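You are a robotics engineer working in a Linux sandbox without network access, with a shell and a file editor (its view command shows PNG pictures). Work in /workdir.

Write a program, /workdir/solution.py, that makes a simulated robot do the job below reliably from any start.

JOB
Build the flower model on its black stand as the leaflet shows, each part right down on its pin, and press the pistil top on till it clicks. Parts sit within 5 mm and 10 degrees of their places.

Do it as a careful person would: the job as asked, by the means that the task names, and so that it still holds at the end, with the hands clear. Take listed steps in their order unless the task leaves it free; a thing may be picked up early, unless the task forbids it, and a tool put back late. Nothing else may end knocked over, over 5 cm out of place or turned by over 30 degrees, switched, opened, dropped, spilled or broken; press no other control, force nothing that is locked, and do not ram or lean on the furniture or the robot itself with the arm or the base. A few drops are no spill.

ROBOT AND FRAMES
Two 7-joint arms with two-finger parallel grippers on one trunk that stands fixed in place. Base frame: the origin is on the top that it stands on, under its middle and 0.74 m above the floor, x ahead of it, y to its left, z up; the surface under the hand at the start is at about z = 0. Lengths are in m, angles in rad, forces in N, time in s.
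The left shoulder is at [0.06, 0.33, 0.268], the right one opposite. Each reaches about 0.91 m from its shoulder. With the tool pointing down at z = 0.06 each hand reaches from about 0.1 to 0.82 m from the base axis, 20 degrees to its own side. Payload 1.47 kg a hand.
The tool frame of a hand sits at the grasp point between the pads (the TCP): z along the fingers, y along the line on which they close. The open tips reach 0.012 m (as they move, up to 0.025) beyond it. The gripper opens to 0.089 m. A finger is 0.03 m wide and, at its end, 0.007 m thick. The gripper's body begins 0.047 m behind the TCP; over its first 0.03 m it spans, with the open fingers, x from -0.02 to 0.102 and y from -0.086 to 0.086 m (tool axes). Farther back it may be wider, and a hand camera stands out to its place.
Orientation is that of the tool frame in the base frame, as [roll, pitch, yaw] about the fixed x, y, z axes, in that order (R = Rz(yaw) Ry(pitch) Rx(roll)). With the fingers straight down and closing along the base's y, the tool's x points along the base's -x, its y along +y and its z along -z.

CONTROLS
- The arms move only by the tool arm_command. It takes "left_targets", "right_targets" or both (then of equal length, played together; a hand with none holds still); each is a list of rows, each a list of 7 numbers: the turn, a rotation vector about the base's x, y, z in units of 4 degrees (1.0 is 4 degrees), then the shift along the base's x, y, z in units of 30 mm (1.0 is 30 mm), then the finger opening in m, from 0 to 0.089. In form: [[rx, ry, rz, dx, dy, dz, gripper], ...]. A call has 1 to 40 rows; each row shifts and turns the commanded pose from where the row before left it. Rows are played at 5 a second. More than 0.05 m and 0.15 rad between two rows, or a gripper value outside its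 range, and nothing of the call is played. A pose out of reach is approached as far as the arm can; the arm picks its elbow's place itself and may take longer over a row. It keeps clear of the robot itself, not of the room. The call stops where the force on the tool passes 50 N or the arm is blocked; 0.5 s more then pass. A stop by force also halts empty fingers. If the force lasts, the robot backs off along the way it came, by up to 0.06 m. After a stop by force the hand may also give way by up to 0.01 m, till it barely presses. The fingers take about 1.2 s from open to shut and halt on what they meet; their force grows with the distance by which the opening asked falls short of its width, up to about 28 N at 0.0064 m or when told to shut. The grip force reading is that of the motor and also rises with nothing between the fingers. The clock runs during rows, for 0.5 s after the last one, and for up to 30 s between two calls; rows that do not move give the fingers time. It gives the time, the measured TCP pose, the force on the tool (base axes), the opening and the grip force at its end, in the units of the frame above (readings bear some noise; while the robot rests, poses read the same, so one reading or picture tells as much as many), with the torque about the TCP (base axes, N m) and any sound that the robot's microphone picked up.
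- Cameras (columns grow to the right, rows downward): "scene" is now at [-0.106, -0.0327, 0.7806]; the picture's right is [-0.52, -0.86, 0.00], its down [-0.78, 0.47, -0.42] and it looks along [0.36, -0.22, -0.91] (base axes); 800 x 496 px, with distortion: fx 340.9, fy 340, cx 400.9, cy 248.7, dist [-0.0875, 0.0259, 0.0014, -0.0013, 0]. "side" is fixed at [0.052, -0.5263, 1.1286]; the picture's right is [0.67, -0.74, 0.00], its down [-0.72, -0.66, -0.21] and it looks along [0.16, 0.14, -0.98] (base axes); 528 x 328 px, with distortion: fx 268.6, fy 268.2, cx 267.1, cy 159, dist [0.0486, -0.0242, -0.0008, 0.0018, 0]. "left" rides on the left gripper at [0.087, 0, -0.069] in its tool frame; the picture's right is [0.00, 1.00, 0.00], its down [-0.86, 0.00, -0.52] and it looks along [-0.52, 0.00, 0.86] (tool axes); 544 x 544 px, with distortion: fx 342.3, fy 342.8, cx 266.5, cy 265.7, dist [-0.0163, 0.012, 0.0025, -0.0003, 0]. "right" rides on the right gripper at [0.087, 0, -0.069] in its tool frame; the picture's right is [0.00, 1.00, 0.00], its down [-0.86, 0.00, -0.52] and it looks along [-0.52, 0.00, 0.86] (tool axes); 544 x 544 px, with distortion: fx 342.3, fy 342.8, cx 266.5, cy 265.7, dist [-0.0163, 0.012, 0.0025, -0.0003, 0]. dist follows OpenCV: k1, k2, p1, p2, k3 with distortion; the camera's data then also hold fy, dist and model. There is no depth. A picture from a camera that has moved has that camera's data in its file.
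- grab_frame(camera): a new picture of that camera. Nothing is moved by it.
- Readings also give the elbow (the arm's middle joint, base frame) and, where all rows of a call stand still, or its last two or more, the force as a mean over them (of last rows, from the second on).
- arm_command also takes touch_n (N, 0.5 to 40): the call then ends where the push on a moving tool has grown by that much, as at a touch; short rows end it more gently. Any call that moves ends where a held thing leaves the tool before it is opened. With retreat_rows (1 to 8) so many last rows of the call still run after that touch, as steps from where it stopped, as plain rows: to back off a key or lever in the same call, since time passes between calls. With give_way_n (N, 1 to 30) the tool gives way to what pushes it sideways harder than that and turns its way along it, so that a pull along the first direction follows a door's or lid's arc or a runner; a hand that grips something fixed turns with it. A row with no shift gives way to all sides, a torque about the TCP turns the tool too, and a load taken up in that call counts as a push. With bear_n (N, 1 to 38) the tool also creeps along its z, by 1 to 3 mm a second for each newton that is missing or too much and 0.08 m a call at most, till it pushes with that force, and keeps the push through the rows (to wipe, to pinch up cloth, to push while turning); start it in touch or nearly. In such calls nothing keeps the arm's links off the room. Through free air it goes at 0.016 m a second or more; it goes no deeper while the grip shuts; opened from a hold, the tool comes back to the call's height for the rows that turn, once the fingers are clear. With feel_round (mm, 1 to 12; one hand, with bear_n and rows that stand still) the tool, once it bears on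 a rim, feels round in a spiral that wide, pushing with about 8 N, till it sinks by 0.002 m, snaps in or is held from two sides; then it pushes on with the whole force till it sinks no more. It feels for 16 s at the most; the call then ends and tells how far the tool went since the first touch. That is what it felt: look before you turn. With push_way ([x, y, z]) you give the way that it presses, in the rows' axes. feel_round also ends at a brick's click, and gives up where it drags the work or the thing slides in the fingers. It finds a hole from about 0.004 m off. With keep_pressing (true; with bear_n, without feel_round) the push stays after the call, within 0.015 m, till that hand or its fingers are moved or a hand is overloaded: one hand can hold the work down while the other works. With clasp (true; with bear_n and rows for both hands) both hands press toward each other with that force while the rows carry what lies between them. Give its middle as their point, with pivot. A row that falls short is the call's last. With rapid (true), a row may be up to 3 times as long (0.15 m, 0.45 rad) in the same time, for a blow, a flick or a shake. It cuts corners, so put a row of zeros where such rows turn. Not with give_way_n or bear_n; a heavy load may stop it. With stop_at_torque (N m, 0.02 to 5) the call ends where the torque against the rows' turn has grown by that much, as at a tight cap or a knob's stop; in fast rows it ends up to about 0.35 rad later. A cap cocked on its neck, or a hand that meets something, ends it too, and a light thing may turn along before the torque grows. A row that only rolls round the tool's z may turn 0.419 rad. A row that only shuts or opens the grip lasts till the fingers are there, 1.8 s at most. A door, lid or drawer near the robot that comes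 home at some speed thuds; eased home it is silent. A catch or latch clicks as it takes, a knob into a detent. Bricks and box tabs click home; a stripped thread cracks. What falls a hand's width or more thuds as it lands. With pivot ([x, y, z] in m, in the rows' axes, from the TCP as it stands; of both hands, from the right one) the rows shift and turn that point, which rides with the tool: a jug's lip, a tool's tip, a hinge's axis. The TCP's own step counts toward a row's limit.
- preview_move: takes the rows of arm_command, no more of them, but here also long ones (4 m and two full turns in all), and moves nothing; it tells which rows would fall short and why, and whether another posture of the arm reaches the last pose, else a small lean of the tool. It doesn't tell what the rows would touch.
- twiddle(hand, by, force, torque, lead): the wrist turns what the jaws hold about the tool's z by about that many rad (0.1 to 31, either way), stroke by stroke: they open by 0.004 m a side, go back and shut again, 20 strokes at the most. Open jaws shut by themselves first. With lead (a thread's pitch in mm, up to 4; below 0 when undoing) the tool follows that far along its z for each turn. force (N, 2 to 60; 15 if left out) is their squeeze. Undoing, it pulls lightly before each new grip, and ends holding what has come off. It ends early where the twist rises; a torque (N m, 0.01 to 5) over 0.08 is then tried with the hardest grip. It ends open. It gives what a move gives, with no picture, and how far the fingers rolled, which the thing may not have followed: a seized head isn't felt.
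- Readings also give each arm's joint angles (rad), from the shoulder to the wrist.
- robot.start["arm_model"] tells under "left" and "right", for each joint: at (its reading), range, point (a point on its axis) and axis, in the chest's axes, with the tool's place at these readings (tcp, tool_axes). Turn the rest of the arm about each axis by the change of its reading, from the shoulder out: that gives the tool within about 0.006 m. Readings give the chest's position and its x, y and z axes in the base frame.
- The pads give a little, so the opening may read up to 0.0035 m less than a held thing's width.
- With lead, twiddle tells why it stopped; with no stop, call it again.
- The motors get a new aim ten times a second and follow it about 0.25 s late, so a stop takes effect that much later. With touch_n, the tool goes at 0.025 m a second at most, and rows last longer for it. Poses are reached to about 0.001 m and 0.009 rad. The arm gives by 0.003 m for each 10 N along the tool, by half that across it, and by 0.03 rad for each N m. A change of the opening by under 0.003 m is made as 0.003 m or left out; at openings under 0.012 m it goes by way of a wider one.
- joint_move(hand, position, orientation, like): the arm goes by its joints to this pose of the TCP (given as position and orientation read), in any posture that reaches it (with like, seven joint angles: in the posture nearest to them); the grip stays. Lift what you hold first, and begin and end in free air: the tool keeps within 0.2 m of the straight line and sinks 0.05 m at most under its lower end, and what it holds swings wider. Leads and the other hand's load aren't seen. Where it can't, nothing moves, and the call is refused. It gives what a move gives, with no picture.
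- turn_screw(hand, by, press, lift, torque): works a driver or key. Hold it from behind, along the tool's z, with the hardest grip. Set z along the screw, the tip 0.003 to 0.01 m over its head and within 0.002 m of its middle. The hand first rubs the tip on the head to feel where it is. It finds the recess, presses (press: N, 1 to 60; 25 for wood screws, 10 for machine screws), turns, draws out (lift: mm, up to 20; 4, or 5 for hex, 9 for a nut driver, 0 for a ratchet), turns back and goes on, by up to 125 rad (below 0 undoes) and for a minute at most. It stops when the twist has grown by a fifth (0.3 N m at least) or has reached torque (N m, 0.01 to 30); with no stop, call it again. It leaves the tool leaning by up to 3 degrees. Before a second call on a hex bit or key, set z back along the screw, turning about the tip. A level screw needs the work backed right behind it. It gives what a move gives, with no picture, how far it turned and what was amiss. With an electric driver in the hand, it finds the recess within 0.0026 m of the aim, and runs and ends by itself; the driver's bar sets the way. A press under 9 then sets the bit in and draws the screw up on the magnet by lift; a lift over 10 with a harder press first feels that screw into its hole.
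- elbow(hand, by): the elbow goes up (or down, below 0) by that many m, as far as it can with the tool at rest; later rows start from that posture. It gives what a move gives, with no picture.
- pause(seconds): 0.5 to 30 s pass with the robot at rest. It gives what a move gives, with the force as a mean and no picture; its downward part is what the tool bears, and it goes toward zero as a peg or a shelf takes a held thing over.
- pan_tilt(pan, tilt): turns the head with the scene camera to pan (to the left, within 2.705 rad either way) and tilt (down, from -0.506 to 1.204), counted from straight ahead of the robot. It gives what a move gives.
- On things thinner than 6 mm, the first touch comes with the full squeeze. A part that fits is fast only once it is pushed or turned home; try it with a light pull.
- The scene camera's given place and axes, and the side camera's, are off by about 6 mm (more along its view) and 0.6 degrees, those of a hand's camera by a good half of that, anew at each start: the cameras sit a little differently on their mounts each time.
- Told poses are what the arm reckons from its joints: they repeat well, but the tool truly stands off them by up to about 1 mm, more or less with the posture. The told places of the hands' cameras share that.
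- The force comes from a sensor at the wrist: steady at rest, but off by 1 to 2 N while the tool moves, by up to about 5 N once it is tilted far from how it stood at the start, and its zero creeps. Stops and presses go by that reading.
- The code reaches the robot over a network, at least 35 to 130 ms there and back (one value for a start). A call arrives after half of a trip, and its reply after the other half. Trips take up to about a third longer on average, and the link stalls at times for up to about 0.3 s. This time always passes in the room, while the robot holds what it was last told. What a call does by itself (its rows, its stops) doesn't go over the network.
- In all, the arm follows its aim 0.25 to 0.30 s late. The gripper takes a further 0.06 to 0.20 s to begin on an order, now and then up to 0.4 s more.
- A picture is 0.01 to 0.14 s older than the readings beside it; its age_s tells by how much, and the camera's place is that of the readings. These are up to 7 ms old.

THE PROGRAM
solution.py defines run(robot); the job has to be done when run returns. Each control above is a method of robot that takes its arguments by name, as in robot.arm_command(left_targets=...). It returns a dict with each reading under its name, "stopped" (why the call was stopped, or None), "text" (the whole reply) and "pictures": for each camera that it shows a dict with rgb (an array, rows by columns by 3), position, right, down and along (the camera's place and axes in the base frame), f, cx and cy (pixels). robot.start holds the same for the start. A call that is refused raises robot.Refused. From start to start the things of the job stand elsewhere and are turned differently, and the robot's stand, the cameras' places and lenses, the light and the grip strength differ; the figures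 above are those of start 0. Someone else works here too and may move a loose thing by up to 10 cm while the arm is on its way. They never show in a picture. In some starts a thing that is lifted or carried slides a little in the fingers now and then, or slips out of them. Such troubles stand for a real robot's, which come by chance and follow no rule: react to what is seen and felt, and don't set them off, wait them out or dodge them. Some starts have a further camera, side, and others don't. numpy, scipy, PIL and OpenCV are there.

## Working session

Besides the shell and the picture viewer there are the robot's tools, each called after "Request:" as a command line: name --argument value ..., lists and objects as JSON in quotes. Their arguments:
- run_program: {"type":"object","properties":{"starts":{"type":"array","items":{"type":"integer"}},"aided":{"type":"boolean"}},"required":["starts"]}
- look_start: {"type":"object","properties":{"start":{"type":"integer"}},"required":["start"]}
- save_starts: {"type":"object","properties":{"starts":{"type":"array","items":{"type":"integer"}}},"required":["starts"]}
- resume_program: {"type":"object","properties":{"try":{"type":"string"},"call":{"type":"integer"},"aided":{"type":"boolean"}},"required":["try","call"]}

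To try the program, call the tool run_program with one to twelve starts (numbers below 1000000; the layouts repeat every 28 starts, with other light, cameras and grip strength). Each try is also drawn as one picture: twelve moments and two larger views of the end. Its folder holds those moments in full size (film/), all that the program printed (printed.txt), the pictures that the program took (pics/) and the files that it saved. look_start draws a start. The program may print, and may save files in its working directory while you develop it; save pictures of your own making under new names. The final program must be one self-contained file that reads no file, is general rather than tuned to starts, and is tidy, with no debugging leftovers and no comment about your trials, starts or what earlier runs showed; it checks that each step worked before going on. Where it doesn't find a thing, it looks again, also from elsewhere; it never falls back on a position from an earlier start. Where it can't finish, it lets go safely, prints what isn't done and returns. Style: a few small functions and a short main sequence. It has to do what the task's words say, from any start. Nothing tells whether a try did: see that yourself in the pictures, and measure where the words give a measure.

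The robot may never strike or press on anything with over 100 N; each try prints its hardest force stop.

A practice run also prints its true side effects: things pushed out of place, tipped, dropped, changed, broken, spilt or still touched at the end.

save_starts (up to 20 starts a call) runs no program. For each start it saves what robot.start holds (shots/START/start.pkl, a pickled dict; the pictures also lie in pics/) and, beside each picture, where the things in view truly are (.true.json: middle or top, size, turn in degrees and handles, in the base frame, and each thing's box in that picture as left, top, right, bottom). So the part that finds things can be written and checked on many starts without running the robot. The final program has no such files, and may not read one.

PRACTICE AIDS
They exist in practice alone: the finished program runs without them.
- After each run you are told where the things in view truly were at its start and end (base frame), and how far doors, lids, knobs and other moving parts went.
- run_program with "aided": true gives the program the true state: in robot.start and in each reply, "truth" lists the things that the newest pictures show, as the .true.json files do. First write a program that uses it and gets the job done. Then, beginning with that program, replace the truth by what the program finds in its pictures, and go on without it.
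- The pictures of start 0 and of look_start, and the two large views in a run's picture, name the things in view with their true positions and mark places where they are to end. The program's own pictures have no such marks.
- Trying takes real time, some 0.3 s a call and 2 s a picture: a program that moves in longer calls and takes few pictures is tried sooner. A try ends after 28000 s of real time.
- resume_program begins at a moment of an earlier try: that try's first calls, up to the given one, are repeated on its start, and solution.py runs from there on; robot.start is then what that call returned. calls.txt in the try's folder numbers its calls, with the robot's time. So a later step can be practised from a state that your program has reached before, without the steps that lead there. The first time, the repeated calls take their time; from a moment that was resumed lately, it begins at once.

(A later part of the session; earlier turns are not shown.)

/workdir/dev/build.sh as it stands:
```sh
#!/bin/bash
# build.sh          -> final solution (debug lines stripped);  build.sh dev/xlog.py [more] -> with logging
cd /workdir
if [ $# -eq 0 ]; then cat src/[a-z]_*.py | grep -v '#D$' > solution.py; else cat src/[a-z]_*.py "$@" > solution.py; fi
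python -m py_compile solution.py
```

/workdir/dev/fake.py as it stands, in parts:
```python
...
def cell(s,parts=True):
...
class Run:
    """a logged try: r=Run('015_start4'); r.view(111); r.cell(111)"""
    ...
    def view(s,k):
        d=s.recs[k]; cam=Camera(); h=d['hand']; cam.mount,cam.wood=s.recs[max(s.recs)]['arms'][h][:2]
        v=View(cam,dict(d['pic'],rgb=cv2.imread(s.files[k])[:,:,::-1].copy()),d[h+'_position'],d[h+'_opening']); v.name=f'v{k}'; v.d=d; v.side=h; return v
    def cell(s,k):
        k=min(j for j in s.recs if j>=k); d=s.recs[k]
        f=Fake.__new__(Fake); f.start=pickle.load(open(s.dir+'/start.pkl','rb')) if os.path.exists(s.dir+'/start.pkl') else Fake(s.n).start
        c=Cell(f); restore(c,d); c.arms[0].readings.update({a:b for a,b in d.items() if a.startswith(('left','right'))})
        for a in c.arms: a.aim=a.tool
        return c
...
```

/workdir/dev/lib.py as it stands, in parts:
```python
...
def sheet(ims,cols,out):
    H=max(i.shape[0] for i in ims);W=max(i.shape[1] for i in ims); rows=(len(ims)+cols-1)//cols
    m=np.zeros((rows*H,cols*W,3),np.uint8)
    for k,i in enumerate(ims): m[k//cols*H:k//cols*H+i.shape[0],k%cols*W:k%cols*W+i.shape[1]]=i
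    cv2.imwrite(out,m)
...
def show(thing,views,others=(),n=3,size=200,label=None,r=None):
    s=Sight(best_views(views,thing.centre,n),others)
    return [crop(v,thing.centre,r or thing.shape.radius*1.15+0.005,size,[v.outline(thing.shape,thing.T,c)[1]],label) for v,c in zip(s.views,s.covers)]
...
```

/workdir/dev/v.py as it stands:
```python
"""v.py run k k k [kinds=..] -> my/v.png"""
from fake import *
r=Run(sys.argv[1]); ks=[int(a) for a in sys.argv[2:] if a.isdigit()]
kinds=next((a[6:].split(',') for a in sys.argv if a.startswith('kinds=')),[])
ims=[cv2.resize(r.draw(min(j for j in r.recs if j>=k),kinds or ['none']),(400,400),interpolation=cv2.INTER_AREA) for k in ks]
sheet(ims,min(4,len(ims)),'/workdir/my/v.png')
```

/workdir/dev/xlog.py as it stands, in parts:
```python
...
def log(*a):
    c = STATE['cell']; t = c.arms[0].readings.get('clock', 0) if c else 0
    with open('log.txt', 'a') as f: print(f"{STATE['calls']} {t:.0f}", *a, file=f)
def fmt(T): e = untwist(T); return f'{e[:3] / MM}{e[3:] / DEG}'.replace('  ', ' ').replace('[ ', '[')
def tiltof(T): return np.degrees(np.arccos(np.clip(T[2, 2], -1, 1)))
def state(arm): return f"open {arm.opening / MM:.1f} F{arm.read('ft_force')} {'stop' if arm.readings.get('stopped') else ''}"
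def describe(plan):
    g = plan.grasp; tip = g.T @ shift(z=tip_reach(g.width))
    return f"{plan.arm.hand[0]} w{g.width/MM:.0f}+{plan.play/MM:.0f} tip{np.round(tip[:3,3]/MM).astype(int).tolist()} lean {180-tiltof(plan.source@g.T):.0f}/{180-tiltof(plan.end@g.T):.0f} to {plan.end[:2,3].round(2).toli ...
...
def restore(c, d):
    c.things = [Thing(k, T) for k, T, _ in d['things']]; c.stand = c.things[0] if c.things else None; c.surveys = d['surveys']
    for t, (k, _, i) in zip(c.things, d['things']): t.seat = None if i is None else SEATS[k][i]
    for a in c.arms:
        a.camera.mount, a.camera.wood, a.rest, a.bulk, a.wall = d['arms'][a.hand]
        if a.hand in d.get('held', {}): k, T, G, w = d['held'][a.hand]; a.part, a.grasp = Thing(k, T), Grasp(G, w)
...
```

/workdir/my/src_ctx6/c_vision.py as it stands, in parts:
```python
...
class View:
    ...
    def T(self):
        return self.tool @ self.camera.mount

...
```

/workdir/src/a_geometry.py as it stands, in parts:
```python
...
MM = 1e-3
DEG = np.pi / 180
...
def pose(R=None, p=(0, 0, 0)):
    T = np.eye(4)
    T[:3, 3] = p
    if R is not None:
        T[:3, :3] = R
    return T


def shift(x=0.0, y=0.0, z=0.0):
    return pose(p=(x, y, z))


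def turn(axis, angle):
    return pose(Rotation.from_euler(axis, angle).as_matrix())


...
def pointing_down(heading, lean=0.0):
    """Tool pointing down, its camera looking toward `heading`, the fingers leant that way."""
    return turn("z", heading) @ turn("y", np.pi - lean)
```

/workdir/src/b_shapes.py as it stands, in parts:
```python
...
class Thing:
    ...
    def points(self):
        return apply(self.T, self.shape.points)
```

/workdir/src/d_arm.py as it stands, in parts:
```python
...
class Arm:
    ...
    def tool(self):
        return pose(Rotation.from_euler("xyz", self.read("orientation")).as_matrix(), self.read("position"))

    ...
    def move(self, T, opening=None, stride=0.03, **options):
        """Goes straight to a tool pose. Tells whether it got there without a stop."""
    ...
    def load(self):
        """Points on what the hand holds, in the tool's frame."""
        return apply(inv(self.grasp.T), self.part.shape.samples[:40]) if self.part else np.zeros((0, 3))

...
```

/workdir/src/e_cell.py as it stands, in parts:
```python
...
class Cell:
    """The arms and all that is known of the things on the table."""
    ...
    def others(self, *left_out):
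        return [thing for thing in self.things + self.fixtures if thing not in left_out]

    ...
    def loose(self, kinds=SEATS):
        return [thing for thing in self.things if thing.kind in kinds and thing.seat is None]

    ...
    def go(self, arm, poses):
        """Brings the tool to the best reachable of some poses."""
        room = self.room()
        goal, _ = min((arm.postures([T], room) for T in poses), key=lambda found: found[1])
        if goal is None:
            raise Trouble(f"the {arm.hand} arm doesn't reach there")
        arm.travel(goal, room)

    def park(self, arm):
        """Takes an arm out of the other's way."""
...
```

```bash
cd /workdir && awk '$1>=325 && $1<=437' runs/021_start6/log.txt | grep -v "REFUSED" | cut -c1-110 | awk '$1<=362 || $1>=385'; cd dev; python v.py 021_start6 338 341 344 347 360 380 430 433 kinds=cup,stand
```

```text
325 678   inspect cup 2 0.91 moved [-0.  -0.1 -0.5] tilt 0
325 678   plan r w33+11 tip[-11, 0, 12] lean 24/24 to [0.31, -0.39]
329 692   before 0.56 0.54 [0. -0.1 0.2][-0.2 -0.3 0.1] v329
332 699   grip 33.0 open 31.9 F[0.1 0.1 0.3] 
335 703   held 0.53 [-0.4 -0.1 0.1][0. 1.1 0.1] open 31.9 v335
342 711   held 0.7 [0.4 0.2 0.1][0.2 -1.2 0.1] open 31.9 v342
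342 711   stand 0.57 315 [0.2 0.1 0.3][-0.  0.1 0.1]
342 711   to cup [-0.  0.] lean 23
344 715   held 0.71 [0.  0.1 -0. ][0.1 -0.1 0.2] open 31.9 v344
344 715   stand 0.52 309 [0.1 0.1 0.8][0. 0. 0.1]
344 715   try [0. 0.]
346 720   slid 33.7 off [-0.6 -0.1] open 31.9 F[ 0.1  0.2 -0.6] stop
348 721   held 0.7 [0. -0. -0.][0.1 -0.  0. ] open 31.9 v348
348 721   stand 0.53 315 [-0.1 0.1 0.6][-0.  0.1 -0. ]
348 721   try [0. 0.]
350 726   slid 32.3 off [-0.8  0.1] open 31.9 F[ 0.   0.1 -0.5] stop
352 727   held 0.7 [0. -0. 0.][-0.1 -0.  0. ] open 31.9 v352
352 727   stand 0.54 310 [-0.1 -0.2 0.7][-0.1 0.1 -0. ]
352 727   try [-2.  0.]
354 732   slid 32.6 off [0.7 0.1] open 31.9 F[ 1.2  0.1 -1. ] stop
356 734   held 0.7 [-0. 0. 0.][0.1 -0.  0. ] open 31.9 v356
356 734   stand 0.53 312 [-0.2 0.  0.7][0. 0.1 0.1]
356 734   try [2. 0.]
358 737   slid 37.5 off [-0.2  0.1] open 31.9 F[0.2 0.3 0.1] stop
360 738   held 0.69 [-0. -0. -0.][-0.  0.  0.1] open 31.9 v360
360 738   stand 0.52 314 [0.3 0.2 0.7][-0.  0.1 -0. ]
360 738   try [ 0.  -1.8]
362 743   slid 34.7 off [-0.7  0.9] open 31.9 F[-0.3  0.7 -0.2] stop
386 775   slid 37.5 off [-0.1 -0.4] open 31.9 F[-0.1  0.3  0.1] stop
388 776   held 0.7 [-0. -0.1 -0. ][0. 0. 0.] open 31.9 v388
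388 776   stand 0.53 316 [0. 0.1 0.8][-0.  0.1 -0. ]
388 776   try [4. 0.]
390 780   slid 37.3 off [ 0.1 -0. ] open 31.9 F[ 0.2  0.3 -0.2] stop
392 782 TROUBLE the cup doesn't go onto its pin
394 785   held 0.69 [-0. -0. 0.][-0.1 0.1 0. ] open 31.9 v394
401 792   held 0.38 [-1.  0. -0.5][0.1 3.3 0.1] open 31.7 v401
401 792   SLID? 0.64 [1. -0. 2.][-1.3  7.8 -15.9] 137
401 792   stand 0.0 0 [0. 0. 0.][0. 0. -0.]
403 798   held 0.59 [-0.8 -0.3 -0.4][-0.9 2.8 0.1] open 31.7 v403
403 798   stand 0.0 0 [0. 0. 0.][0. 0. -0.]
405 809   down [0.4 -0.5 -0.5][-0.2 -0.1 -0. ] open 31.7 F[-0.2 -0.4  0.1] stop
408 815 cup direct [0.5, -0.69, 0.01] r w33+11 tip[-11, 0, 12] lean 24/24 to [0.31, -0.39]
414 829   inspect cup 2 0.87 moved [1.6 0.5 0.9] tilt 0
414 829   plan r w33+11 tip[-11, 0, 12] lean 24/24 to [0.31, -0.39]
418 843   before 0.82 0.99 [-0.1 0.1 0.1][-0.3 -0.1 0. ] v418
421 849   grip 33.0 open 32.9 F[-0.3  0.   0. ] 
424 854   held 0.71 [-0.5 0.2 -0.2][0.9 1.2 0.1] open 32.9 v424
433 864   held 0.67 [-0.1 0.1 -0. ][0.3 0. 0.4] open 32.9 v433
433 864   stand 0.59 311 [-0. -0.3 -0.5][0.1 -0.  0. ]
433 864   to cup [0. 0.] lean 23
435 868   held 0.63 [0.2 -0.2 0.1][-0.6 -0.7 0.2] open 32.9 v435
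435 868   stand 0.55 273 [-0.1 0.1 -0.9][0.1 -0.1 -0.1]
435 868   try [0. 0.]
```

View /workdir/my/v.png

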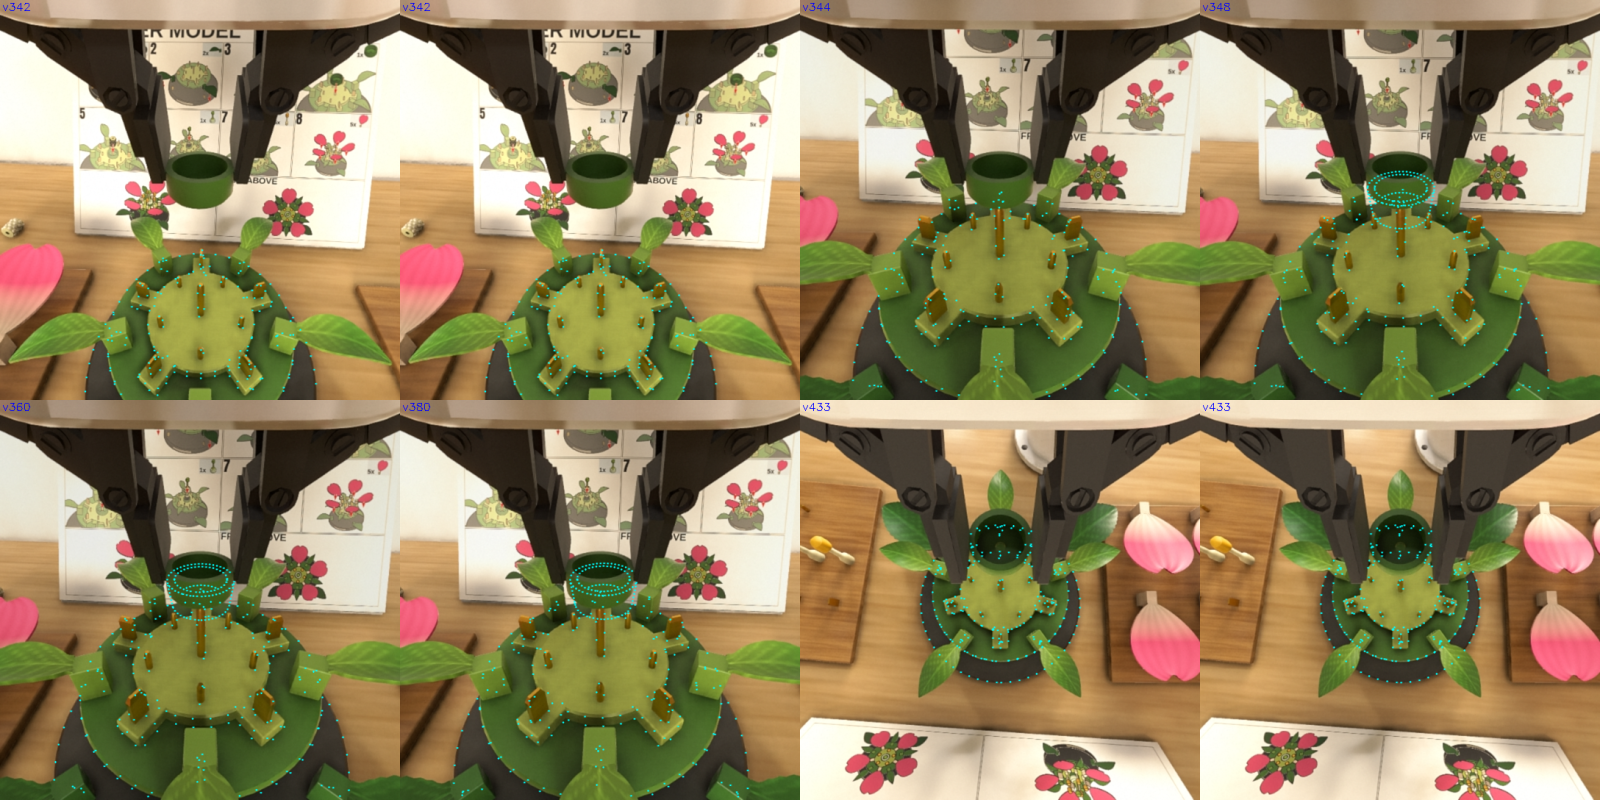

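```bash
cd /workdir && cat src/c_vision.py
```

```text
# ---------------------------------------------------------------- cameras

WIDE = 0.0888
MOUNT = shift(0.0867, 0, -0.0692) @ turn("y", -31.109 * DEG) @ turn("z", np.pi / 2)


def ramp(value, low, high):
    return np.clip((value - low) / (high - low), 0, 1)


def chroma(rgb):
    """Green over red and blue over green, as logarithms."""
    return np.diff(np.log(rgb.astype(np.float32) + 10), axis=-1)


def sample(image, pixels):
    """An image read between its pixels."""
    flat = np.resize(pixels.astype(np.float32), (pixels.size // 2048 + 1, 1024, 2))
    values = cv2.remap(image, flat, None, cv2.INTER_LINEAR, borderMode=cv2.BORDER_REPLICATE)
    return values.reshape(-1, *image.shape[2:])[:pixels.size // 2].reshape(pixels.shape[:-1] + image.shape[2:])


def hidden(points, triangles):
    """Which points lie behind one of the triangles; all in the camera's frame."""
    triangles = triangles[(triangles[:, :, 2] > 0.005).all(1)]
    rays, corners = points[:, :2] / points[:, 2:], triangles[:, :, :2] / triangles[:, :, 2:]
    normals = np.cross(triangles[:, 1] - triangles[:, 0], triangles[:, 2] - triangles[:, 0])
    depth = (normals * triangles[:, 0]).sum(1)
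    matter = (depth < -1e-16) & ((corners.max(1) > rays.min(0, initial=9))
                                 & (corners.min(1) < rays.max(0, initial=-9))).all(1)
    triangles, normals, depth = triangles[matter], normals[matter], depth[matter]
    walls = np.cross(triangles, np.roll(triangles, -1, 1)).astype(np.float32)
    i, j = np.nonzero((points.astype(np.float32) @ walls.transpose(1, 2, 0) < 0).all(0))
    behind = (1 - depth[j] / (points[i] * normals[j]).sum(1)) * points[i, 2] > 0.0006
    return np.bincount(i[behind], minlength=len(points)) > 0


class Camera:
    """A hand camera's own traits: its place on the tool and the colour in which it sees the table."""

    def __init__(self):
        self.mount, self.wood = MOUNT, np.array([-0.23, -0.43])

    def calibrate(self, views):
        """Finds both from pictures of the table that show the open fingers."""
        pixels = np.vstack([view.rgb[::4, ::4].reshape(-1, 3) for view in views])
        tint = chroma(pixels[(pixels[:, 0] > 120) & (pixels[:, 0] < 250)])
        self.wood = np.median(tint[(tint[:, 0] < -0.05) & (tint[:, 1] < -0.22)], axis=0)
        self.mount = MOUNT
        light = np.clip(np.percentile([view.rgb[..., 0] for view in views], 70, axis=0), 60, 130)
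        light = cv2.GaussianBlur(light.astype(np.float32), (0, 0), 1.5)
        points, _, normals = (each[::2] for each in views[0].finger_outline())
        steps = np.arange(-12, 13) * MM
        offsets = grid(steps, steps, 2 * steps)
        pixels = views[0].pixels(points - offsets[:, None])
        contrast = sample(light, pixels + 4 * normals) - sample(light, pixels - 4 * normals)
        self.mount = MOUNT @ pose(p=offsets[contrast.mean(1).argmax()])
        for reach in (6, 5, 4, 3, 2, 1.5, 1.5):
            rows = []
            for view in views:
                points, pixels, normals = view.finger_outline()
                gaps, weights = view.edges(pixels, normals, reach)
                weights *= sample(view.rgb, pixels + (3 + reach) * normals)[:, 0] > 110
                slope = view.slope(points, normals)
                rows.append(np.c_[-slope, -np.cross(points, slope), np.ones(len(gaps)), gaps, weights / len(views)])
            prior = np.diag(0.2 / np.array([0.005] * 3 + [0.01] * 3 + [1]) ** 2)
            step = solve(np.vstack(rows), reach, prior, np.r_[untwist(inv(MOUNT) @ self.mount), 0])
            self.mount = self.mount @ twist(step)
        for view in views:
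            view.prepare()


class View:
    """One picture of a hand camera."""

    def __init__(self, camera, picture, position, opening):
        self.camera, self.rgb, self.dist = camera, picture["rgb"], picture["dist"]
        self.focal, self.middle = np.array([picture["f"], picture["fy"]]), np.array([picture["cx"], picture["cy"]])
        axes = Rotation.from_matrix(np.transpose([picture[name] for name in ("right", "down", "along")]))
        self.tool = pose(axes.as_matrix() @ MOUNT[:3, :3].T, position)
        self.opening, (self.fingers, self.body) = opening, gripper(opening)
        rgb = self.rgb.astype(np.float32) + 12
        total = rgb.sum(2, keepdims=True)
        self.features = cv2.GaussianBlur(np.dstack([np.sqrt(total / 400), 4 * np.diff(rgb) / total]), (0, 0), 0.6)
        self.prepare()

    def prepare(self):
        """Rates each pixel's colour and marks the pixels that the hand doesn't cover."""
        rgb = cv2.GaussianBlur(self.rgb.astype(np.float32), (0, 0), 0.7)
        a, b = np.moveaxis(chroma(rgb) - self.camera.wood.astype(np.float32), -1, 0)
        lean = a - b * float(self.camera.wood[0] / self.camera.wood[1])
        red, clipped = rgb[..., 0], ramp(rgb[..., 0], 240, 252)
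        light = red / np.percentile(red[(np.abs(a) < 0.15) & (np.abs(b) < 0.15) | (red > 245)], 60)
        pink = ramp(-lean, 0.2, 0.5) * ramp(b, 0.1, 0.3)
        self.colours = {"green": ramp(lean, 0.08, 0.25) * ramp(a, 0.05, 0.15) * (1 - clipped), "pink": pink,
                        "yellow": ramp(-b, 0.25, 0.45) * ramp(a - 0.1 * clipped, 0.2, 0.1),
                        "pale": ramp(a + b, 0.1, 0.21) * ramp(a - b, 0.3, 0.2) * ramp(light, 0.45, 0.65),
                        "dark": ramp(light, 0.65, 0.45) * ramp(b, 0.1, 0.2),
                        "board": ramp(-a - b, 0.05, 0.25) * (1 - pink)}
        self.colours = {name: value.astype(np.float32) for name, value in self.colours.items()}
        self.hand = apply(inv(self.camera.mount), np.vstack([self.fingers.triangles, self.body.triangles]))
        self.free = np.ones(rgb.shape[:2], np.uint8)
        for corners in self.pixels(self.hand):
            cv2.fillConvexPoly(self.free, corners.round().astype(np.int32), 0)
        self.free = cv2.erode(self.free, np.ones((5, 5), np.uint8), borderValue=0).astype(np.float32)

    @property
    def T(self):
        return self.tool @ self.camera.mount

    def pixels(self, points):
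        """Where points of the camera's frame lie in the picture."""
        x, y = np.moveaxis(points[..., :2] / np.maximum(points[..., 2:], 0.005), -1, 0)
        k1, k2, p1, p2 = self.dist[:4]
        r = np.minimum(x * x + y * y, 2)
        k = 1 + k1 * r + k2 * r * r + 2 * p1 * y + 2 * p2 * x
        return np.stack([x * k + p2 * r, y * k + p1 * r], -1) * self.focal + self.middle

    def project(self, points):
        return self.pixels(apply(inv(self.T), points))

    def slope(self, points, normals):
        """How fast pixels move along their normals as the points move."""
        along = normals * self.focal / points[:, 2:]
        return np.c_[along, -(along * points[:, :2]).sum(1) / points[:, 2]]

    def outline(self, shape, T, cover=np.zeros((0, 3, 3)), creases=True):
        """Points on the visible edges of a shape (camera frame), their pixels and outward normals."""
        local = inv(self.T) @ T
        vertices = apply(local, shape.vertices)
        facing = ((shape.normals * (inv(local)[:3, 3] - shape.triangles[:, 0])).sum(1) > 0)[shape.neighbours]
        drawn = (facing[:, 0] != facing[:, 1]) | (creases & shape.creases & facing[:, 0])
        drawn &= (vertices[shape.edges, 2] > 0.02).all(1)
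        ends = vertices[shape.edges[drawn]]
        way = np.diff(self.pixels(ends), axis=1)[:, 0]
        length = np.r_[0, np.cumsum(np.minimum(norm(way), 600))]
        at = np.arange(1, length[-1], max(2.5, length[-1] / 600))
        k = np.searchsorted(length, at) - 1
        points = ends[k, 0] + ((at - length[k]) / np.diff(length)[k])[:, None] * (ends[k, 1] - ends[k, 0])
        pixels, normals = self.pixels(points), unit(way[k, ::-1] * (1, -1))
        outward = shape.normals[shape.neighbours[drawn][k]].sum(1) @ local[:3, :3].T
        normals *= np.where((self.slope(points, normals) * outward).sum(1) < 0, -1, 1)[:, None]
        seen = ((pixels > 4) & (pixels < np.array(self.rgb.shape[1::-1]) - 5)).all(1)
        beside = points + np.c_[0.3 * normals * points[:, 2:] / self.focal, np.zeros(len(k))]
        seen[seen] = ~hidden(beside[seen], np.vstack([vertices[shape.faces], cover]))
        return points[seen], pixels[seen], normals[seen]

    def finger_outline(self):
        points, pixels, normals = self.outline(self.fingers, self.tool, creases=False)
        beside = points + np.c_[2 * normals * points[:, 2:] / self.focal, np.zeros(len(points))]
        outer = ~hidden(10 * beside, apply(inv(self.camera.mount), self.fingers.triangles))
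        outer &= apply(self.camera.mount, points)[:, 2] > self.fingers.vertices[:, 2].max() - 0.036
        return points[outer], pixels[outer], normals[outer]

    def edges(self, pixels, normals, reach):
        """How far along each normal the likeliest edge lies, and how clear it is."""
        steps = np.arange(-reach - 1.5, reach + 1.6, 0.5)
        line = pixels[:, None] + normals[:, None] * steps[:, None]
        sideways = normals[:, None, ::-1] * (1, -1)
        profile = sample(self.features, np.array([line - sideways, line, line + sideways])).mean(0)
        strength, steps = norm(profile[:, 3:] - profile[:, :-3]) / 1.5, steps[1:-2] + 0.25
        peaks = (strength[:, 1:-1] >= strength[:, :-2]) & (strength[:, 1:-1] > strength[:, 2:])
        worth = peaks * np.sqrt(strength[:, 1:-1]) * np.exp(-0.5 * (steps[1:-1] / (0.8 * reach)) ** 2)
        k = worth.argmax(1) + 1
        before, best, after = (strength[np.arange(len(k)), k + d] for d in (-1, 0, 1))
        gaps = steps[k] + 0.25 * np.clip((before - after) / (before - 2 * best + after - 1e-9), -1, 1)
        return gaps, np.minimum(best / 0.06, 1) ** 2 * peaks.any(1)


def solve(rows, reach, prior, offset):
    """A robust least-squares step; rows hold slopes, gap and weight."""
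    slopes, gaps, weights = rows[:, :-2], rows[:, -2], rows[:, -1]
    step = np.zeros(slopes.shape[1])
    for _ in range(6):
        w = weights / (1 + ((gaps - slopes @ step) / max(0.4, reach / 4)) ** 2)
        step = np.linalg.solve(slopes.T @ (slopes * w[:, None]) + prior, slopes.T @ (w * gaps) - prior @ offset)
    return step


def best_views(views, point, count=5):
    """The views that show a point from nearest."""
    local = [apply(inv(view.T), [point]) for view in views]
    ring = grid([-0.02, 0, 0.02], [-0.02, 0, 0.02], [0])
    worth = [sample(view.free, view.pixels(p + ring)).mean() ** 2 / norm(p[0]) for view, p in zip(views, local)]
    return [views[i] for i in np.argsort(worth)[::-1][:count] if worth[i] > 0.4]


class Sight:
    """Some views together with what may hide a thing in them."""

    def __init__(self, views, others=()):
        self.views = views
        triangles = [apply(thing.T, thing.shape.triangles) for thing in others]
        self.covers = [np.vstack([view.hand] + [apply(inv(view.T), each) for each in triangles]) for view in views]

    def rows(self, shape, T, reach, frame=pose()):
        """How each edge point asks a shape to shift and turn in a frame."""
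        rows = [np.zeros((0, 8))]
        for view, cover in zip(self.views, self.covers):
            points, pixels, normals = view.outline(shape, T, cover)
            eye = inv(frame) @ view.T
            slope = view.slope(points, normals) @ eye[:3, :3].T
            rows.append(np.c_[slope, np.cross(apply(eye, points), slope),
                              np.transpose(view.edges(pixels, normals, reach))])
        return np.vstack(rows)

    def fit(self, shape, T, reaches=(5, 3, 2, 1.5), spread=(0.01,) * 3 + (0.3,) * 3, frame=None):
        """Fits a shape's edges to the pictures. `spread` is how far it may well stand off T."""
        frame = pose(p=apply(T, [shape.centre])[0]) if frame is None else frame
        prior, offset = np.diag(1 / np.square(spread)), np.zeros(6)
        for reach in reaches:
            step = solve(self.rows(shape, T, reach, frame), reach, prior, offset)
            T, offset = frame @ twist(step) @ inv(frame) @ T, offset + step
            frame = frame @ pose(p=step[:3])
        return T

    def support(self, shape, T):
        """The share of a shape's visible edges that the pictures bear out."""
        rows = self.rows(shape, T, 2)
        return (rows[:, -1] * np.exp(-(rows[:, -2] / 0.9) ** 2)).sum() / (len(rows) + 10)
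```

```bash
cd /workdir && awk '$1>=40 && $1<=260' runs/021_start2/log.txt | grep -v "REFUSED\|inspect" | cut -c1-128
```

```text
40 48 survey [314.6 -260.   0.5][0.  0.1 -0. ] pet63 pet61 pet57 pet55 pet50 sta78 sta76 sta72 sta72 sta68 sep73 sep73 pis73 sep
40 48 cup aside [0.26, -0.4, 0.01] r w33+11 tip[0, 0, 5] lean 0/0 to [0.52, -0.56]
46 89   plan r w33+11 tip[0, 0, 5] lean 0/0 to [0.52, -0.56]
53 111   before 0.02 0.0 [-0.  0.1 -0. ][0.2 0.2 -0.6] v53
55 115 TROUBLE a cup has been moved
55 115 cup aside [0.26, -0.4, 0.01] r w33+11 tip[0, 0, 5] lean 0/0 to [0.52, -0.56]
70 154 TROUBLE a cup is no longer where it was
105 217 survey [314.6 -260.   0.2][0. 0. 0.1] pet66 pet65 pet63 pet61 pet57 sta73 sta71 sta70 sta68 sta67 cup76 sep73 sep72 sep6
105 217 cup aside [0.21, -0.34, 0.01] r w33+11 tip[0, 0, 5] lean 0/0 to [0.52, -0.56]
117 269   plan r w33+11 tip[0, 0, 5] lean 0/0 to [0.52, -0.56]
122 284   before 0.75 0.98 [-0.1 0.  0. ][0.5 0.2 0.4] v122
124 289   STOP arm_command stopped in row 10 (right hand): the arm was blocked (arm near the robot's body); the commanded pose i
126 293 TROUBLE the fingers met something at a cup
126 293 cup aside [0.21, -0.34, 0.01] r w33+11 tip[-3, 0, 5] lean 1/0 to [0.52, -0.56]
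133 309   plan r w33+11 tip[6, 0, 5] lean 0/0 to [0.52, -0.56]
138 325   before 0.68 0.88 [0.3 -0.2 0.4][0.3 -0.2 0.2] v138
139 326   ASTRAY [ 0.4 -0.2 15.6] clock: 326.0 | left_position: [0.1192, 0.7001, 0.3803] | left_orientation: [-3.138, 0.0, -0.78
141 328 TROUBLE the fingers met something at a cup
141 328 cup aside [0.21, -0.34, 0.01] r w33+11 tip[-6, 0, 5] lean 0/0 to [0.52, -0.56]
147 344   plan r w33+11 tip[-3, 0, 5] lean 0/0 to [0.52, -0.56]
152 361   before 0.75 0.91 [-0. -0.  0.1][-0.  0.1 -0.5] v152
154 366   ASTRAY [ 0.   0.2 20.9] clock: 366.1 | left_position: [0.1192, 0.7001, 0.3803] | left_orientation: [-3.138, 0.0, -0.78
156 369 TROUBLE the fingers met something at a cup
156 369 leaf direct [0.43, 0.06, 0.02] l w45+11 tip[45, 0, 24] lean 17/0 to [0.26, -0.19]
165 390   plan r w45+11 tip[45, 0, 24] lean 17/0 to [0.26, -0.19]
172 405   before 0.67 0.92 [0.3 0. 0.2][0.1 0.2 -0.2] v172
175 412   grip 45.3 open 46.4 F[ 0.  -0.3 -0.1] 
178 416   held 0.1 [0.9 0. -1.6][0.4 -0.8 0.1] open 45.2 v178
178 416   SLID? 0.23 [-1.1 6.6 10.8][3.5 16.5 -7. ] 134
179 420   STOP joint_move stopped (right hand): the held thing left the tool; the commanded pose is now the measured one
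179 420 TROUBLE the right arm was stopped on its way
181 423 TROUBLE a leaf has slipped out
218 481 survey [314.2 -260.4  0.5][-0.2 0.1 0. ] pet67 pet64 pet63 pet63 pet61 sta73 sta71 sta70 sta70 sta69 cup82 pis73 sep71 s
218 481 cup aside [0.2, -0.34, 0.01] r w33+11 tip[-9, 0, 5] lean 0/0 to [0.52, -0.56]
228 531   plan r w33+11 tip[6, 0, 5] lean 0/0 to [0.52, -0.56]
232 549   before 0.73 0.8 [0.1 0.2 0.1][0.1 -0.3 -0.7] v232
235 555   grip 33.0 open 32.9 F[-0.1  0.2  0.5] 
238 560   held 0.67 [-0.3 -0. -0.1][0. 0.6 0.3] open 32.9 v238
245 576   held 0.67 [-0.1 -0. -0. ][-0.2 0.1 -0. ] open 32.9 v245
245 576   stand 0.0 0 [0. -0. 0.][0. -0. -0.]
247 585   down [-0.3 -0.3 0.8][0.  0. -0.1] open 32.9 F[-0.3 -0.4  0.6] stop
250 592 leaf aside [0.2, -0.62, 0.02] r w4+11 tip[51, 11, 35] lean 13/34 to [-0.0, -0.65]
257 638   plan r w4+11 tip[51, 11, 35] lean 12/34 to [-0.0, -0.65]
```

```bash
cd /workdir/dev; python v.py 021_start2 163 165 172 178 kinds=leaf; cp ../my/v.png ../my/v1.png; cat > t21.py <<'E'
from fake import *
r=Run(sys.argv[1]); k=int(sys.argv[2]); c=r.cell(k); kind=sys.argv[3]
vs=[r.view(j) for j in sorted(r.recs) if k-40<=j<=k]
ims=[]
for p in c.loose([kind]):
    print(fmt(p.T),p.centre,Rotation.from_matrix(p.T[:3,:3]).as_euler('xyz',degrees=True),p.points[:,2].min())
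    ims+=show(p,vs,c.others(p),4,300,r=0.08)
sheet(ims,4,'/workdir/my/v.png')
E
python t21.py 021_start2 562 leaf; python -c "
import cv2,numpy as np
a=cv2.imread('/workdir/my/v1.png');b=cv2.imread('/workdir/my/v.png');b=cv2.resize(b,(1600,b.shape[0]*1600//b.shape[1]));cv2.imwrite('/workdir/my/v.png',np.vstack([a,b]))"
```

```text
[440.8 30.7 33.7][74. -145.5  12.4] [ 0.4 -0.   0. ] [-179.7  -18.5 -126.2] 0.01052700287857012
```

View /workdir/my/v.png

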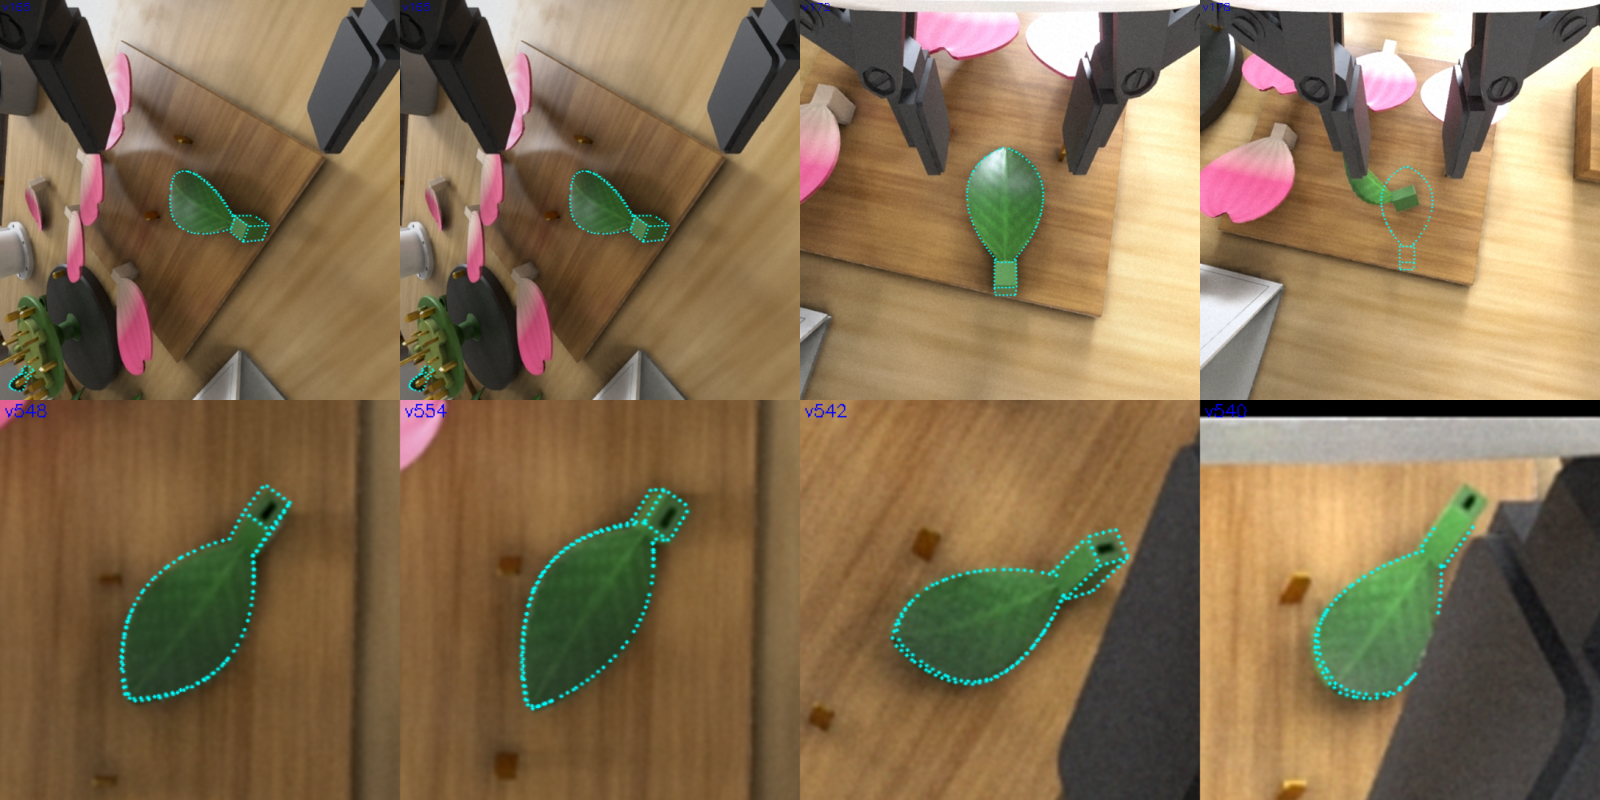

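```bash
cd /workdir && awk '$1>=255 && $1<=722' runs/021_start8/log.txt | grep -v "REFUSED\|inspect\|held\|stand \|try\|direct \[0.[35]" | cut -c1-105 | awk '$1<=285 || $1>=415'
```

```text
267 624   plan r w25+11 tip[31, 0, 20] lean 7/24 to [0.28, -0.09]
272 638   ASTRAY [-2.  10.4  8.8] clock: 638.0 | left_position: [0.1205, 0.6983, 0.3802] | left_orientati
273 639   ASTRAY [-1.9 10.6  8.9] clock: 638.9 | left_position: [0.1205, 0.6983, 0.3802] | left_orientati
274 640 TROUBLE something is in the way to a sepal
274 640 sepal direct [0.04, -0.21, 0.01] r w25+11 tip[21, 0, 20] lean 41/24 to [0.28, -0.09]
279 652 TROUBLE no free way for the right arm
284 688   plan r w25+11 tip[26, 0, 19] lean 0/0 to [0.28, -0.09]
415 926   DEVIATION [-0.82, 0.23, -0.15, 0.06, 0.7, 0.63, 0.23] [2.04, -1.19, -0.23, 1.75, 1.63, 1.46, -0
422 940   plan r w12+11 tip[-12, 0, 11] lean 29/12 to [0.16, -0.08]
429 957   before 0.76 0.99 [0.2 0.1 0.5][0.4 0.5 0.1] v429
430 958   ASTRAY [-7.9  0.3 15.5] clock: 957.9 | left_position: [0.1207, 0.6984, 0.38] | left_orientation
432 960 TROUBLE the fingers met something at a sepal
432 960 sepal direct [0.04, -0.21, 0.01] r w12+11 tip[-12, 0, 11] lean 29/12 to [0.16, -0.08]
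439 972   plan r w12+11 tip[-12, 0, 11] lean 28/12 to [0.16, -0.08]
444 989   ASTRAY [ 2.1 23.2 19.5] clock: 988.7 | left_position: [0.1207, 0.6984, 0.38] | left_orientation
445 990   ASTRAY [ 2.  23.3 19.5] clock: 989.5 | left_position: [0.1207, 0.6984, 0.38] | left_orientation
446 991 TROUBLE something is in the way to a sepal
446 991 sepal direct [0.04, -0.21, 0.01] r w12+11 tip[-12, 0, 11] lean 28/12 to [0.16, -0.08]
453 1005   plan r w12+11 tip[-12, 0, 11] lean 29/12 to [0.16, -0.08]
459 1019   before 0.78 0.99 [0.2 0.1 0.3][0.7 0.1 0.1] v459
460 1020   ASTRAY [-7.3 -0.3 14.3] clock: 1020.4 | left_position: [0.1207, 0.6984, 0.38] | left_orientati
462 1022 TROUBLE the fingers met something at a sepal
462 1022 sepal direct [0.04, -0.21, 0.01] r w25+11 tip[34, 0, 21] lean 7/24 to [0.16, -0.08]
469 1036   plan r w25+6 tip[33, 0, 21] lean 20/36 to [0.16, -0.08]
469 1036 TROUBLE no free way for the right arm
469 1036 sepal direct [0.04, -0.21, 0.01] r w12+11 tip[-3, 0, 7] lean 8/24 to [0.16, -0.08]
475 1087   DEVIATION [-3.54, 0.18, -2.44, 0.14, -3.36, 3.78, -3.24] [2.53, -0.64, 1.91, 2.63, 2.13, -1.39
482 1100   plan r w25+11 tip[36, 0, 22] lean 8/24 to [0.16, -0.08]
485 1111   DEVIATION [-0.22, 0.05, -0.07, 0.05, 0.42, -0.07, -0.49] [-0.29, -1.24, -0.3, 2.55, -2.9, -0.5
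489 1120   ASTRAY [-2.7 12.6 10.1] clock: 1120.0 | left_position: [0.1207, 0.6985, 0.38] | left_orientati
490 1121   ASTRAY [-2.9 12.4 10.1] clock: 1120.8 | left_position: [0.1207, 0.6984, 0.38] | left_orientati
491 1122 TROUBLE something is in the way to a sepal
491 1122 sepal direct [0.04, -0.21, 0.01] r w25+11 tip[36, 0, 22] lean 8/24 to [0.16, -0.08]
499 1143   plan r w12+11 tip[-12, 0, 11] lean 29/12 to [0.16, -0.08]
506 1162   ASTRAY [0.7 6.3 5.2] clock: 1162.0 | left_position: [0.1207, 0.6984, 0.38] | left_orientation:
508 1165 TROUBLE something is in the way to a sepal
508 1165 sepal direct [0.04, -0.21, 0.01] r w12+11 tip[-3, 0, 7] lean 7/24 to [0.16, -0.08]
516 1182   plan r w12+11 tip[-4, 0, 11] lean 19/36 to [0.16, -0.08]
527 1214   before 0.74 0.99 [0.2 -0.  0.2][0.7 -0.2 0.1] v527
528 1215   ASTRAY [ 4.7 -1.1 16.1] clock: 1215.1 | left_position: [0.121, 0.6983, 0.3798] | left_orientat
530 1217 TROUBLE the fingers met something at a sepal
530 1217 petal aside [0.21, 0.08, 0.04] l w13+11 tip[-13, 0, 8] lean 3/32 to [0.46, 0.26]
542 1245   plan r w13+11 tip[-9, 0, 14] lean 10/20 to [0.47, -0.39]
551 1264   before 0.55 1.09 [-0.5 -0. -0.4][0.  0.2 -0.1] v551
554 1270   grip 12.5 open 12.5 F[-0.2  0.1  0.4] 
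564 1290   down [0.7 -0.3 -0.6][-0.2 -0.1 -0.1] open 12.5 F[-0.1 -0.4  0. ] 
567 1296 TROUBLE no way to take a sepal
603 1343 survey [219.9 -105.9  0.7][-0.  0.1 -94.8] pet65 pet64 pet63 pet61 pet60 sta66 sta66 sta65 sta60
603 1343 sepal direct [0.04, -0.21, 0.01] r w12+11 tip[-3, 0, 7] lean 9/24 to [0.16, -0.08]
609 1386   plan r w12+11 tip[-4, 0, 11] lean 19/36 to [0.16, -0.08]
618 1409   before 0.58 0.65 [0. -0.1 -0. ][0.2 -0.1 0.2] v618
619 1410   ASTRAY [ 4.  -0.5 11.9] clock: 1410.0 | left_position: [0.1207, 0.6981, 0.3802] | left_orienta
621 1412 TROUBLE the fingers met something at a sepal
621 1412 sepal direct [0.04, -0.21, 0.01] r w12+11 tip[-12, 0, 11] lean 29/12 to [0.16, -0.08]
624 1440   DEVIATION [-2.4, 0.25, 0.38, 0.02, 1.93, -1.46, -0.15] [1.69, -1.0, -0.24, 1.79, -2.6, -0.06, 
640 1480   plan r w25+11 tip[43, 0, 32] lean 31/48 to [0.16, -0.08]
649 1491   BLACKLIST [-0.63, -0.73, 1.32, 2.8, -2.19, -1.4, -0.06]
649 1491 TROUBLE the right arm doesn't take that way
649 1491 sepal direct [0.04, -0.21, 0.01] r w25+11 tip[43, 0, 32] lean 31/48 to [0.16, -0.08]
660 1520   plan r w12+11 tip[-12, 0, 11] lean 29/12 to [0.16, -0.08]
668 1540   before 0.76 0.99 [0.3 0.1 0.3][-0.2 0.2 -0.1] v668
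669 1541   ASTRAY [-6.8  0.4 12.9] clock: 1540.6 | left_position: [0.1206, 0.6984, 0.3802] | left_orienta
671 1543 TROUBLE the fingers met something at a sepal
671 1543 sepal direct [0.04, -0.21, 0.01] r w25+6 tip[41, 0, 34] lean 31/48 to [0.16, -0.08]
678 1555   plan r w25+11 tip[36, 0, 22] lean 8/24 to [0.16, -0.08]
689 1584   ASTRAY [-2.7 13.3 11.5] clock: 1583.5 | left_position: [0.1206, 0.6984, 0.3802] | left_orienta
690 1584   ASTRAY [-2.8 13.2 11.4] clock: 1584.3 | left_position: [0.1206, 0.6984, 0.3802] | left_orienta
691 1586 TROUBLE something is in the way to a sepal
691 1586 sepal direct [0.04, -0.21, 0.01] r w25+11 tip[36, 0, 22] lean 8/24 to [0.16, -0.08]
701 1607   plan r w12+11 tip[-12, 0, 11] lean 29/12 to [0.16, -0.08]
708 1626   before 0.88 0.99 [-0.1 -0.1 0.3][0.5 0.1 -0. ] v708
710 1631   ASTRAY [-10.2   5.7  23.8] clock: 1631.2 | left_position: [0.1206, 0.6984, 0.3802] | left_orie
712 1634 TROUBLE the fingers met something at a sepal
722 1678 END real 3250 cpu 513
```

```bash
cd /workdir && cat > dev/exp11.py <<'E'

def run(robot):
    cell = Cell(robot)
    with open('/workdir/runs/021_start0/views.pkl', 'rb') as f:
        while True:
            d = pickle.load(f)
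            if d['call'] > 41: break
    restore(cell, d)
    for arm in cell.arms: arm.rest = None
    left, right = cell.arms
    cell.park(right); cell.park(left)
    def preview(T, more=()):
        rows, aim = [], right.aim
        for T in [T, *more]:
            way = T[:3, 3] - aim[:3, 3]; swing = Rotation.from_matrix(T[:3, :3] @ aim[:3, :3].T).as_rotvec()
            rows.append([*(swing / (4 * DEG)).tolist(), *(way / 0.03).tolist(), right.asked]); aim = T
        t = time.time(); r = robot.preview_move(right_targets=rows)
        log('preview', round(time.time() - t, 2), {k: v for k, v in r.items() if k not in right.readings or k in ('text', 'stopped')})
    T = pose(p=(0.21, -0.34, 0.14)) @ pointing_down(np.pi / 2)
    cell.go(right, [T]); log(right.posture)
    preview(shift(z=-0.05) @ T)
    preview(shift(x=-0.1) @ T)
    preview(shift(x=-0.02) @ T, [shift(x=-0.02 * k) @ T for k in range(2, 6)])
    preview(shift(z=-0.14) @ T)
    preview(shift(x=0.9) @ T)
    preview(T @ turn('z', 1.5))
    preview(T @ turn('z', -1.5))
    preview(pose(p=(0.13, -0.41, 0.01)) @ pointing_down(0))
    right.move(shift(x=-0.06) @ T, stride=0.005); log(right.readings['text']); log(right.tool[:3, 3] / MM)
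    right.move(T)
E
dev/build.sh dev/xlog.py dev/exp11.py
```

```text
(no output)
```

Request:
run_program --starts '[0]'

```text
start 0: the program crashed; ended at 7 s after 3 calls; force stops 0; side effects: none; picture: runs/022_start0/film.png
truly, at the start (base frame, m): flower model stand middle [0.367, -0.257, 0.058], turned 82.0 degrees; model leaf middle [0.383, 0.127, 0.014], turned 123.0 degrees; model leaf middle [0.094, -0.551, 0.009], turned -3.0 degrees; narrow sepal middle [0.449, -0.421, 0.016], turned -7.0 degrees; model petal middle [0.131, 0.109, 0.005], turned -33.0 degrees; stamen middle [0.338, -0.433, 0.042], turned -88.0 degrees; narrow sepal middle [0.425, -0.485, 0.027], turned 2.0 degrees; model petal middle [0.283, 0.004, 0.036], turned 4.0 degrees; narrow sepal middle [0.437, -0.576, 0.02], turned 142.0 degrees; model petal middle [0.289, -0.079, 0.036], turned 4.0 degrees; narrow sepal middle [0.175, -0.664, 0.01], turned 37.0 degrees; model petal middle [0.398, 0.012, 0.036], turned 4.0 degrees; stamen middle [0.342, -0.55, 0.042], turned -88.0 degrees; narrow sepal middle [0.427, -0.675, 0.016], turned -119.0 degrees; model petal middle [0.404, -0.07, 0.036], turned 4.0 degrees; stamen middle [0.343, -0.589, 0.042], turned -88.0 degrees
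truly, at the end (base frame, m): flower model stand middle [0.367, -0.257, 0.058], turned 82.0 degrees; model leaf middle [0.383, 0.127, 0.014], turned 123.0 degrees; model leaf middle [0.094, -0.551, 0.009], turned -3.0 degrees; narrow sepal middle [0.449, -0.421, 0.016], turned -7.0 degrees; model petal middle [0.131, 0.109, 0.005], turned -33.0 degrees; stamen middle [0.338, -0.433, 0.042], turned -88.0 degrees; narrow sepal middle [0.425, -0.485, 0.027], turned 2.0 degrees; model petal middle [0.283, 0.004, 0.036], turned 4.0 degrees; stamen middle [0.339, -0.472, 0.042], turned -88.0 degrees; narrow sepal middle [0.437, -0.576, 0.02], turned 142.0 degrees; model petal middle [0.289, -0.079, 0.036], turned 4.0 degrees; stamen middle [0.34, -0.511, 0.042], turned -88.0 degrees; narrow sepal middle [0.175, -0.664, 0.01], turned 37.0 degrees; model petal middle [0.398, 0.012, 0.036], turned 4.0 degrees; stamen middle [0.342, -0.55, 0.042], turned -88.0 degrees; narrow sepal middle [0.427, -0.675, 0.016], turned -119.0 degrees
Traceback (most recent call last):
  File "solution.py", line 1851, in run
    cell.go(right, [T]); log(right.posture)
    ~~~~~~~^^^^^^^^^^^^
  File "solution.py", line 1040, in go
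    raise Trouble(f"the {arm.hand} arm doesn't reach there")
<run_path>.Trouble: the right arm doesn't reach there
```

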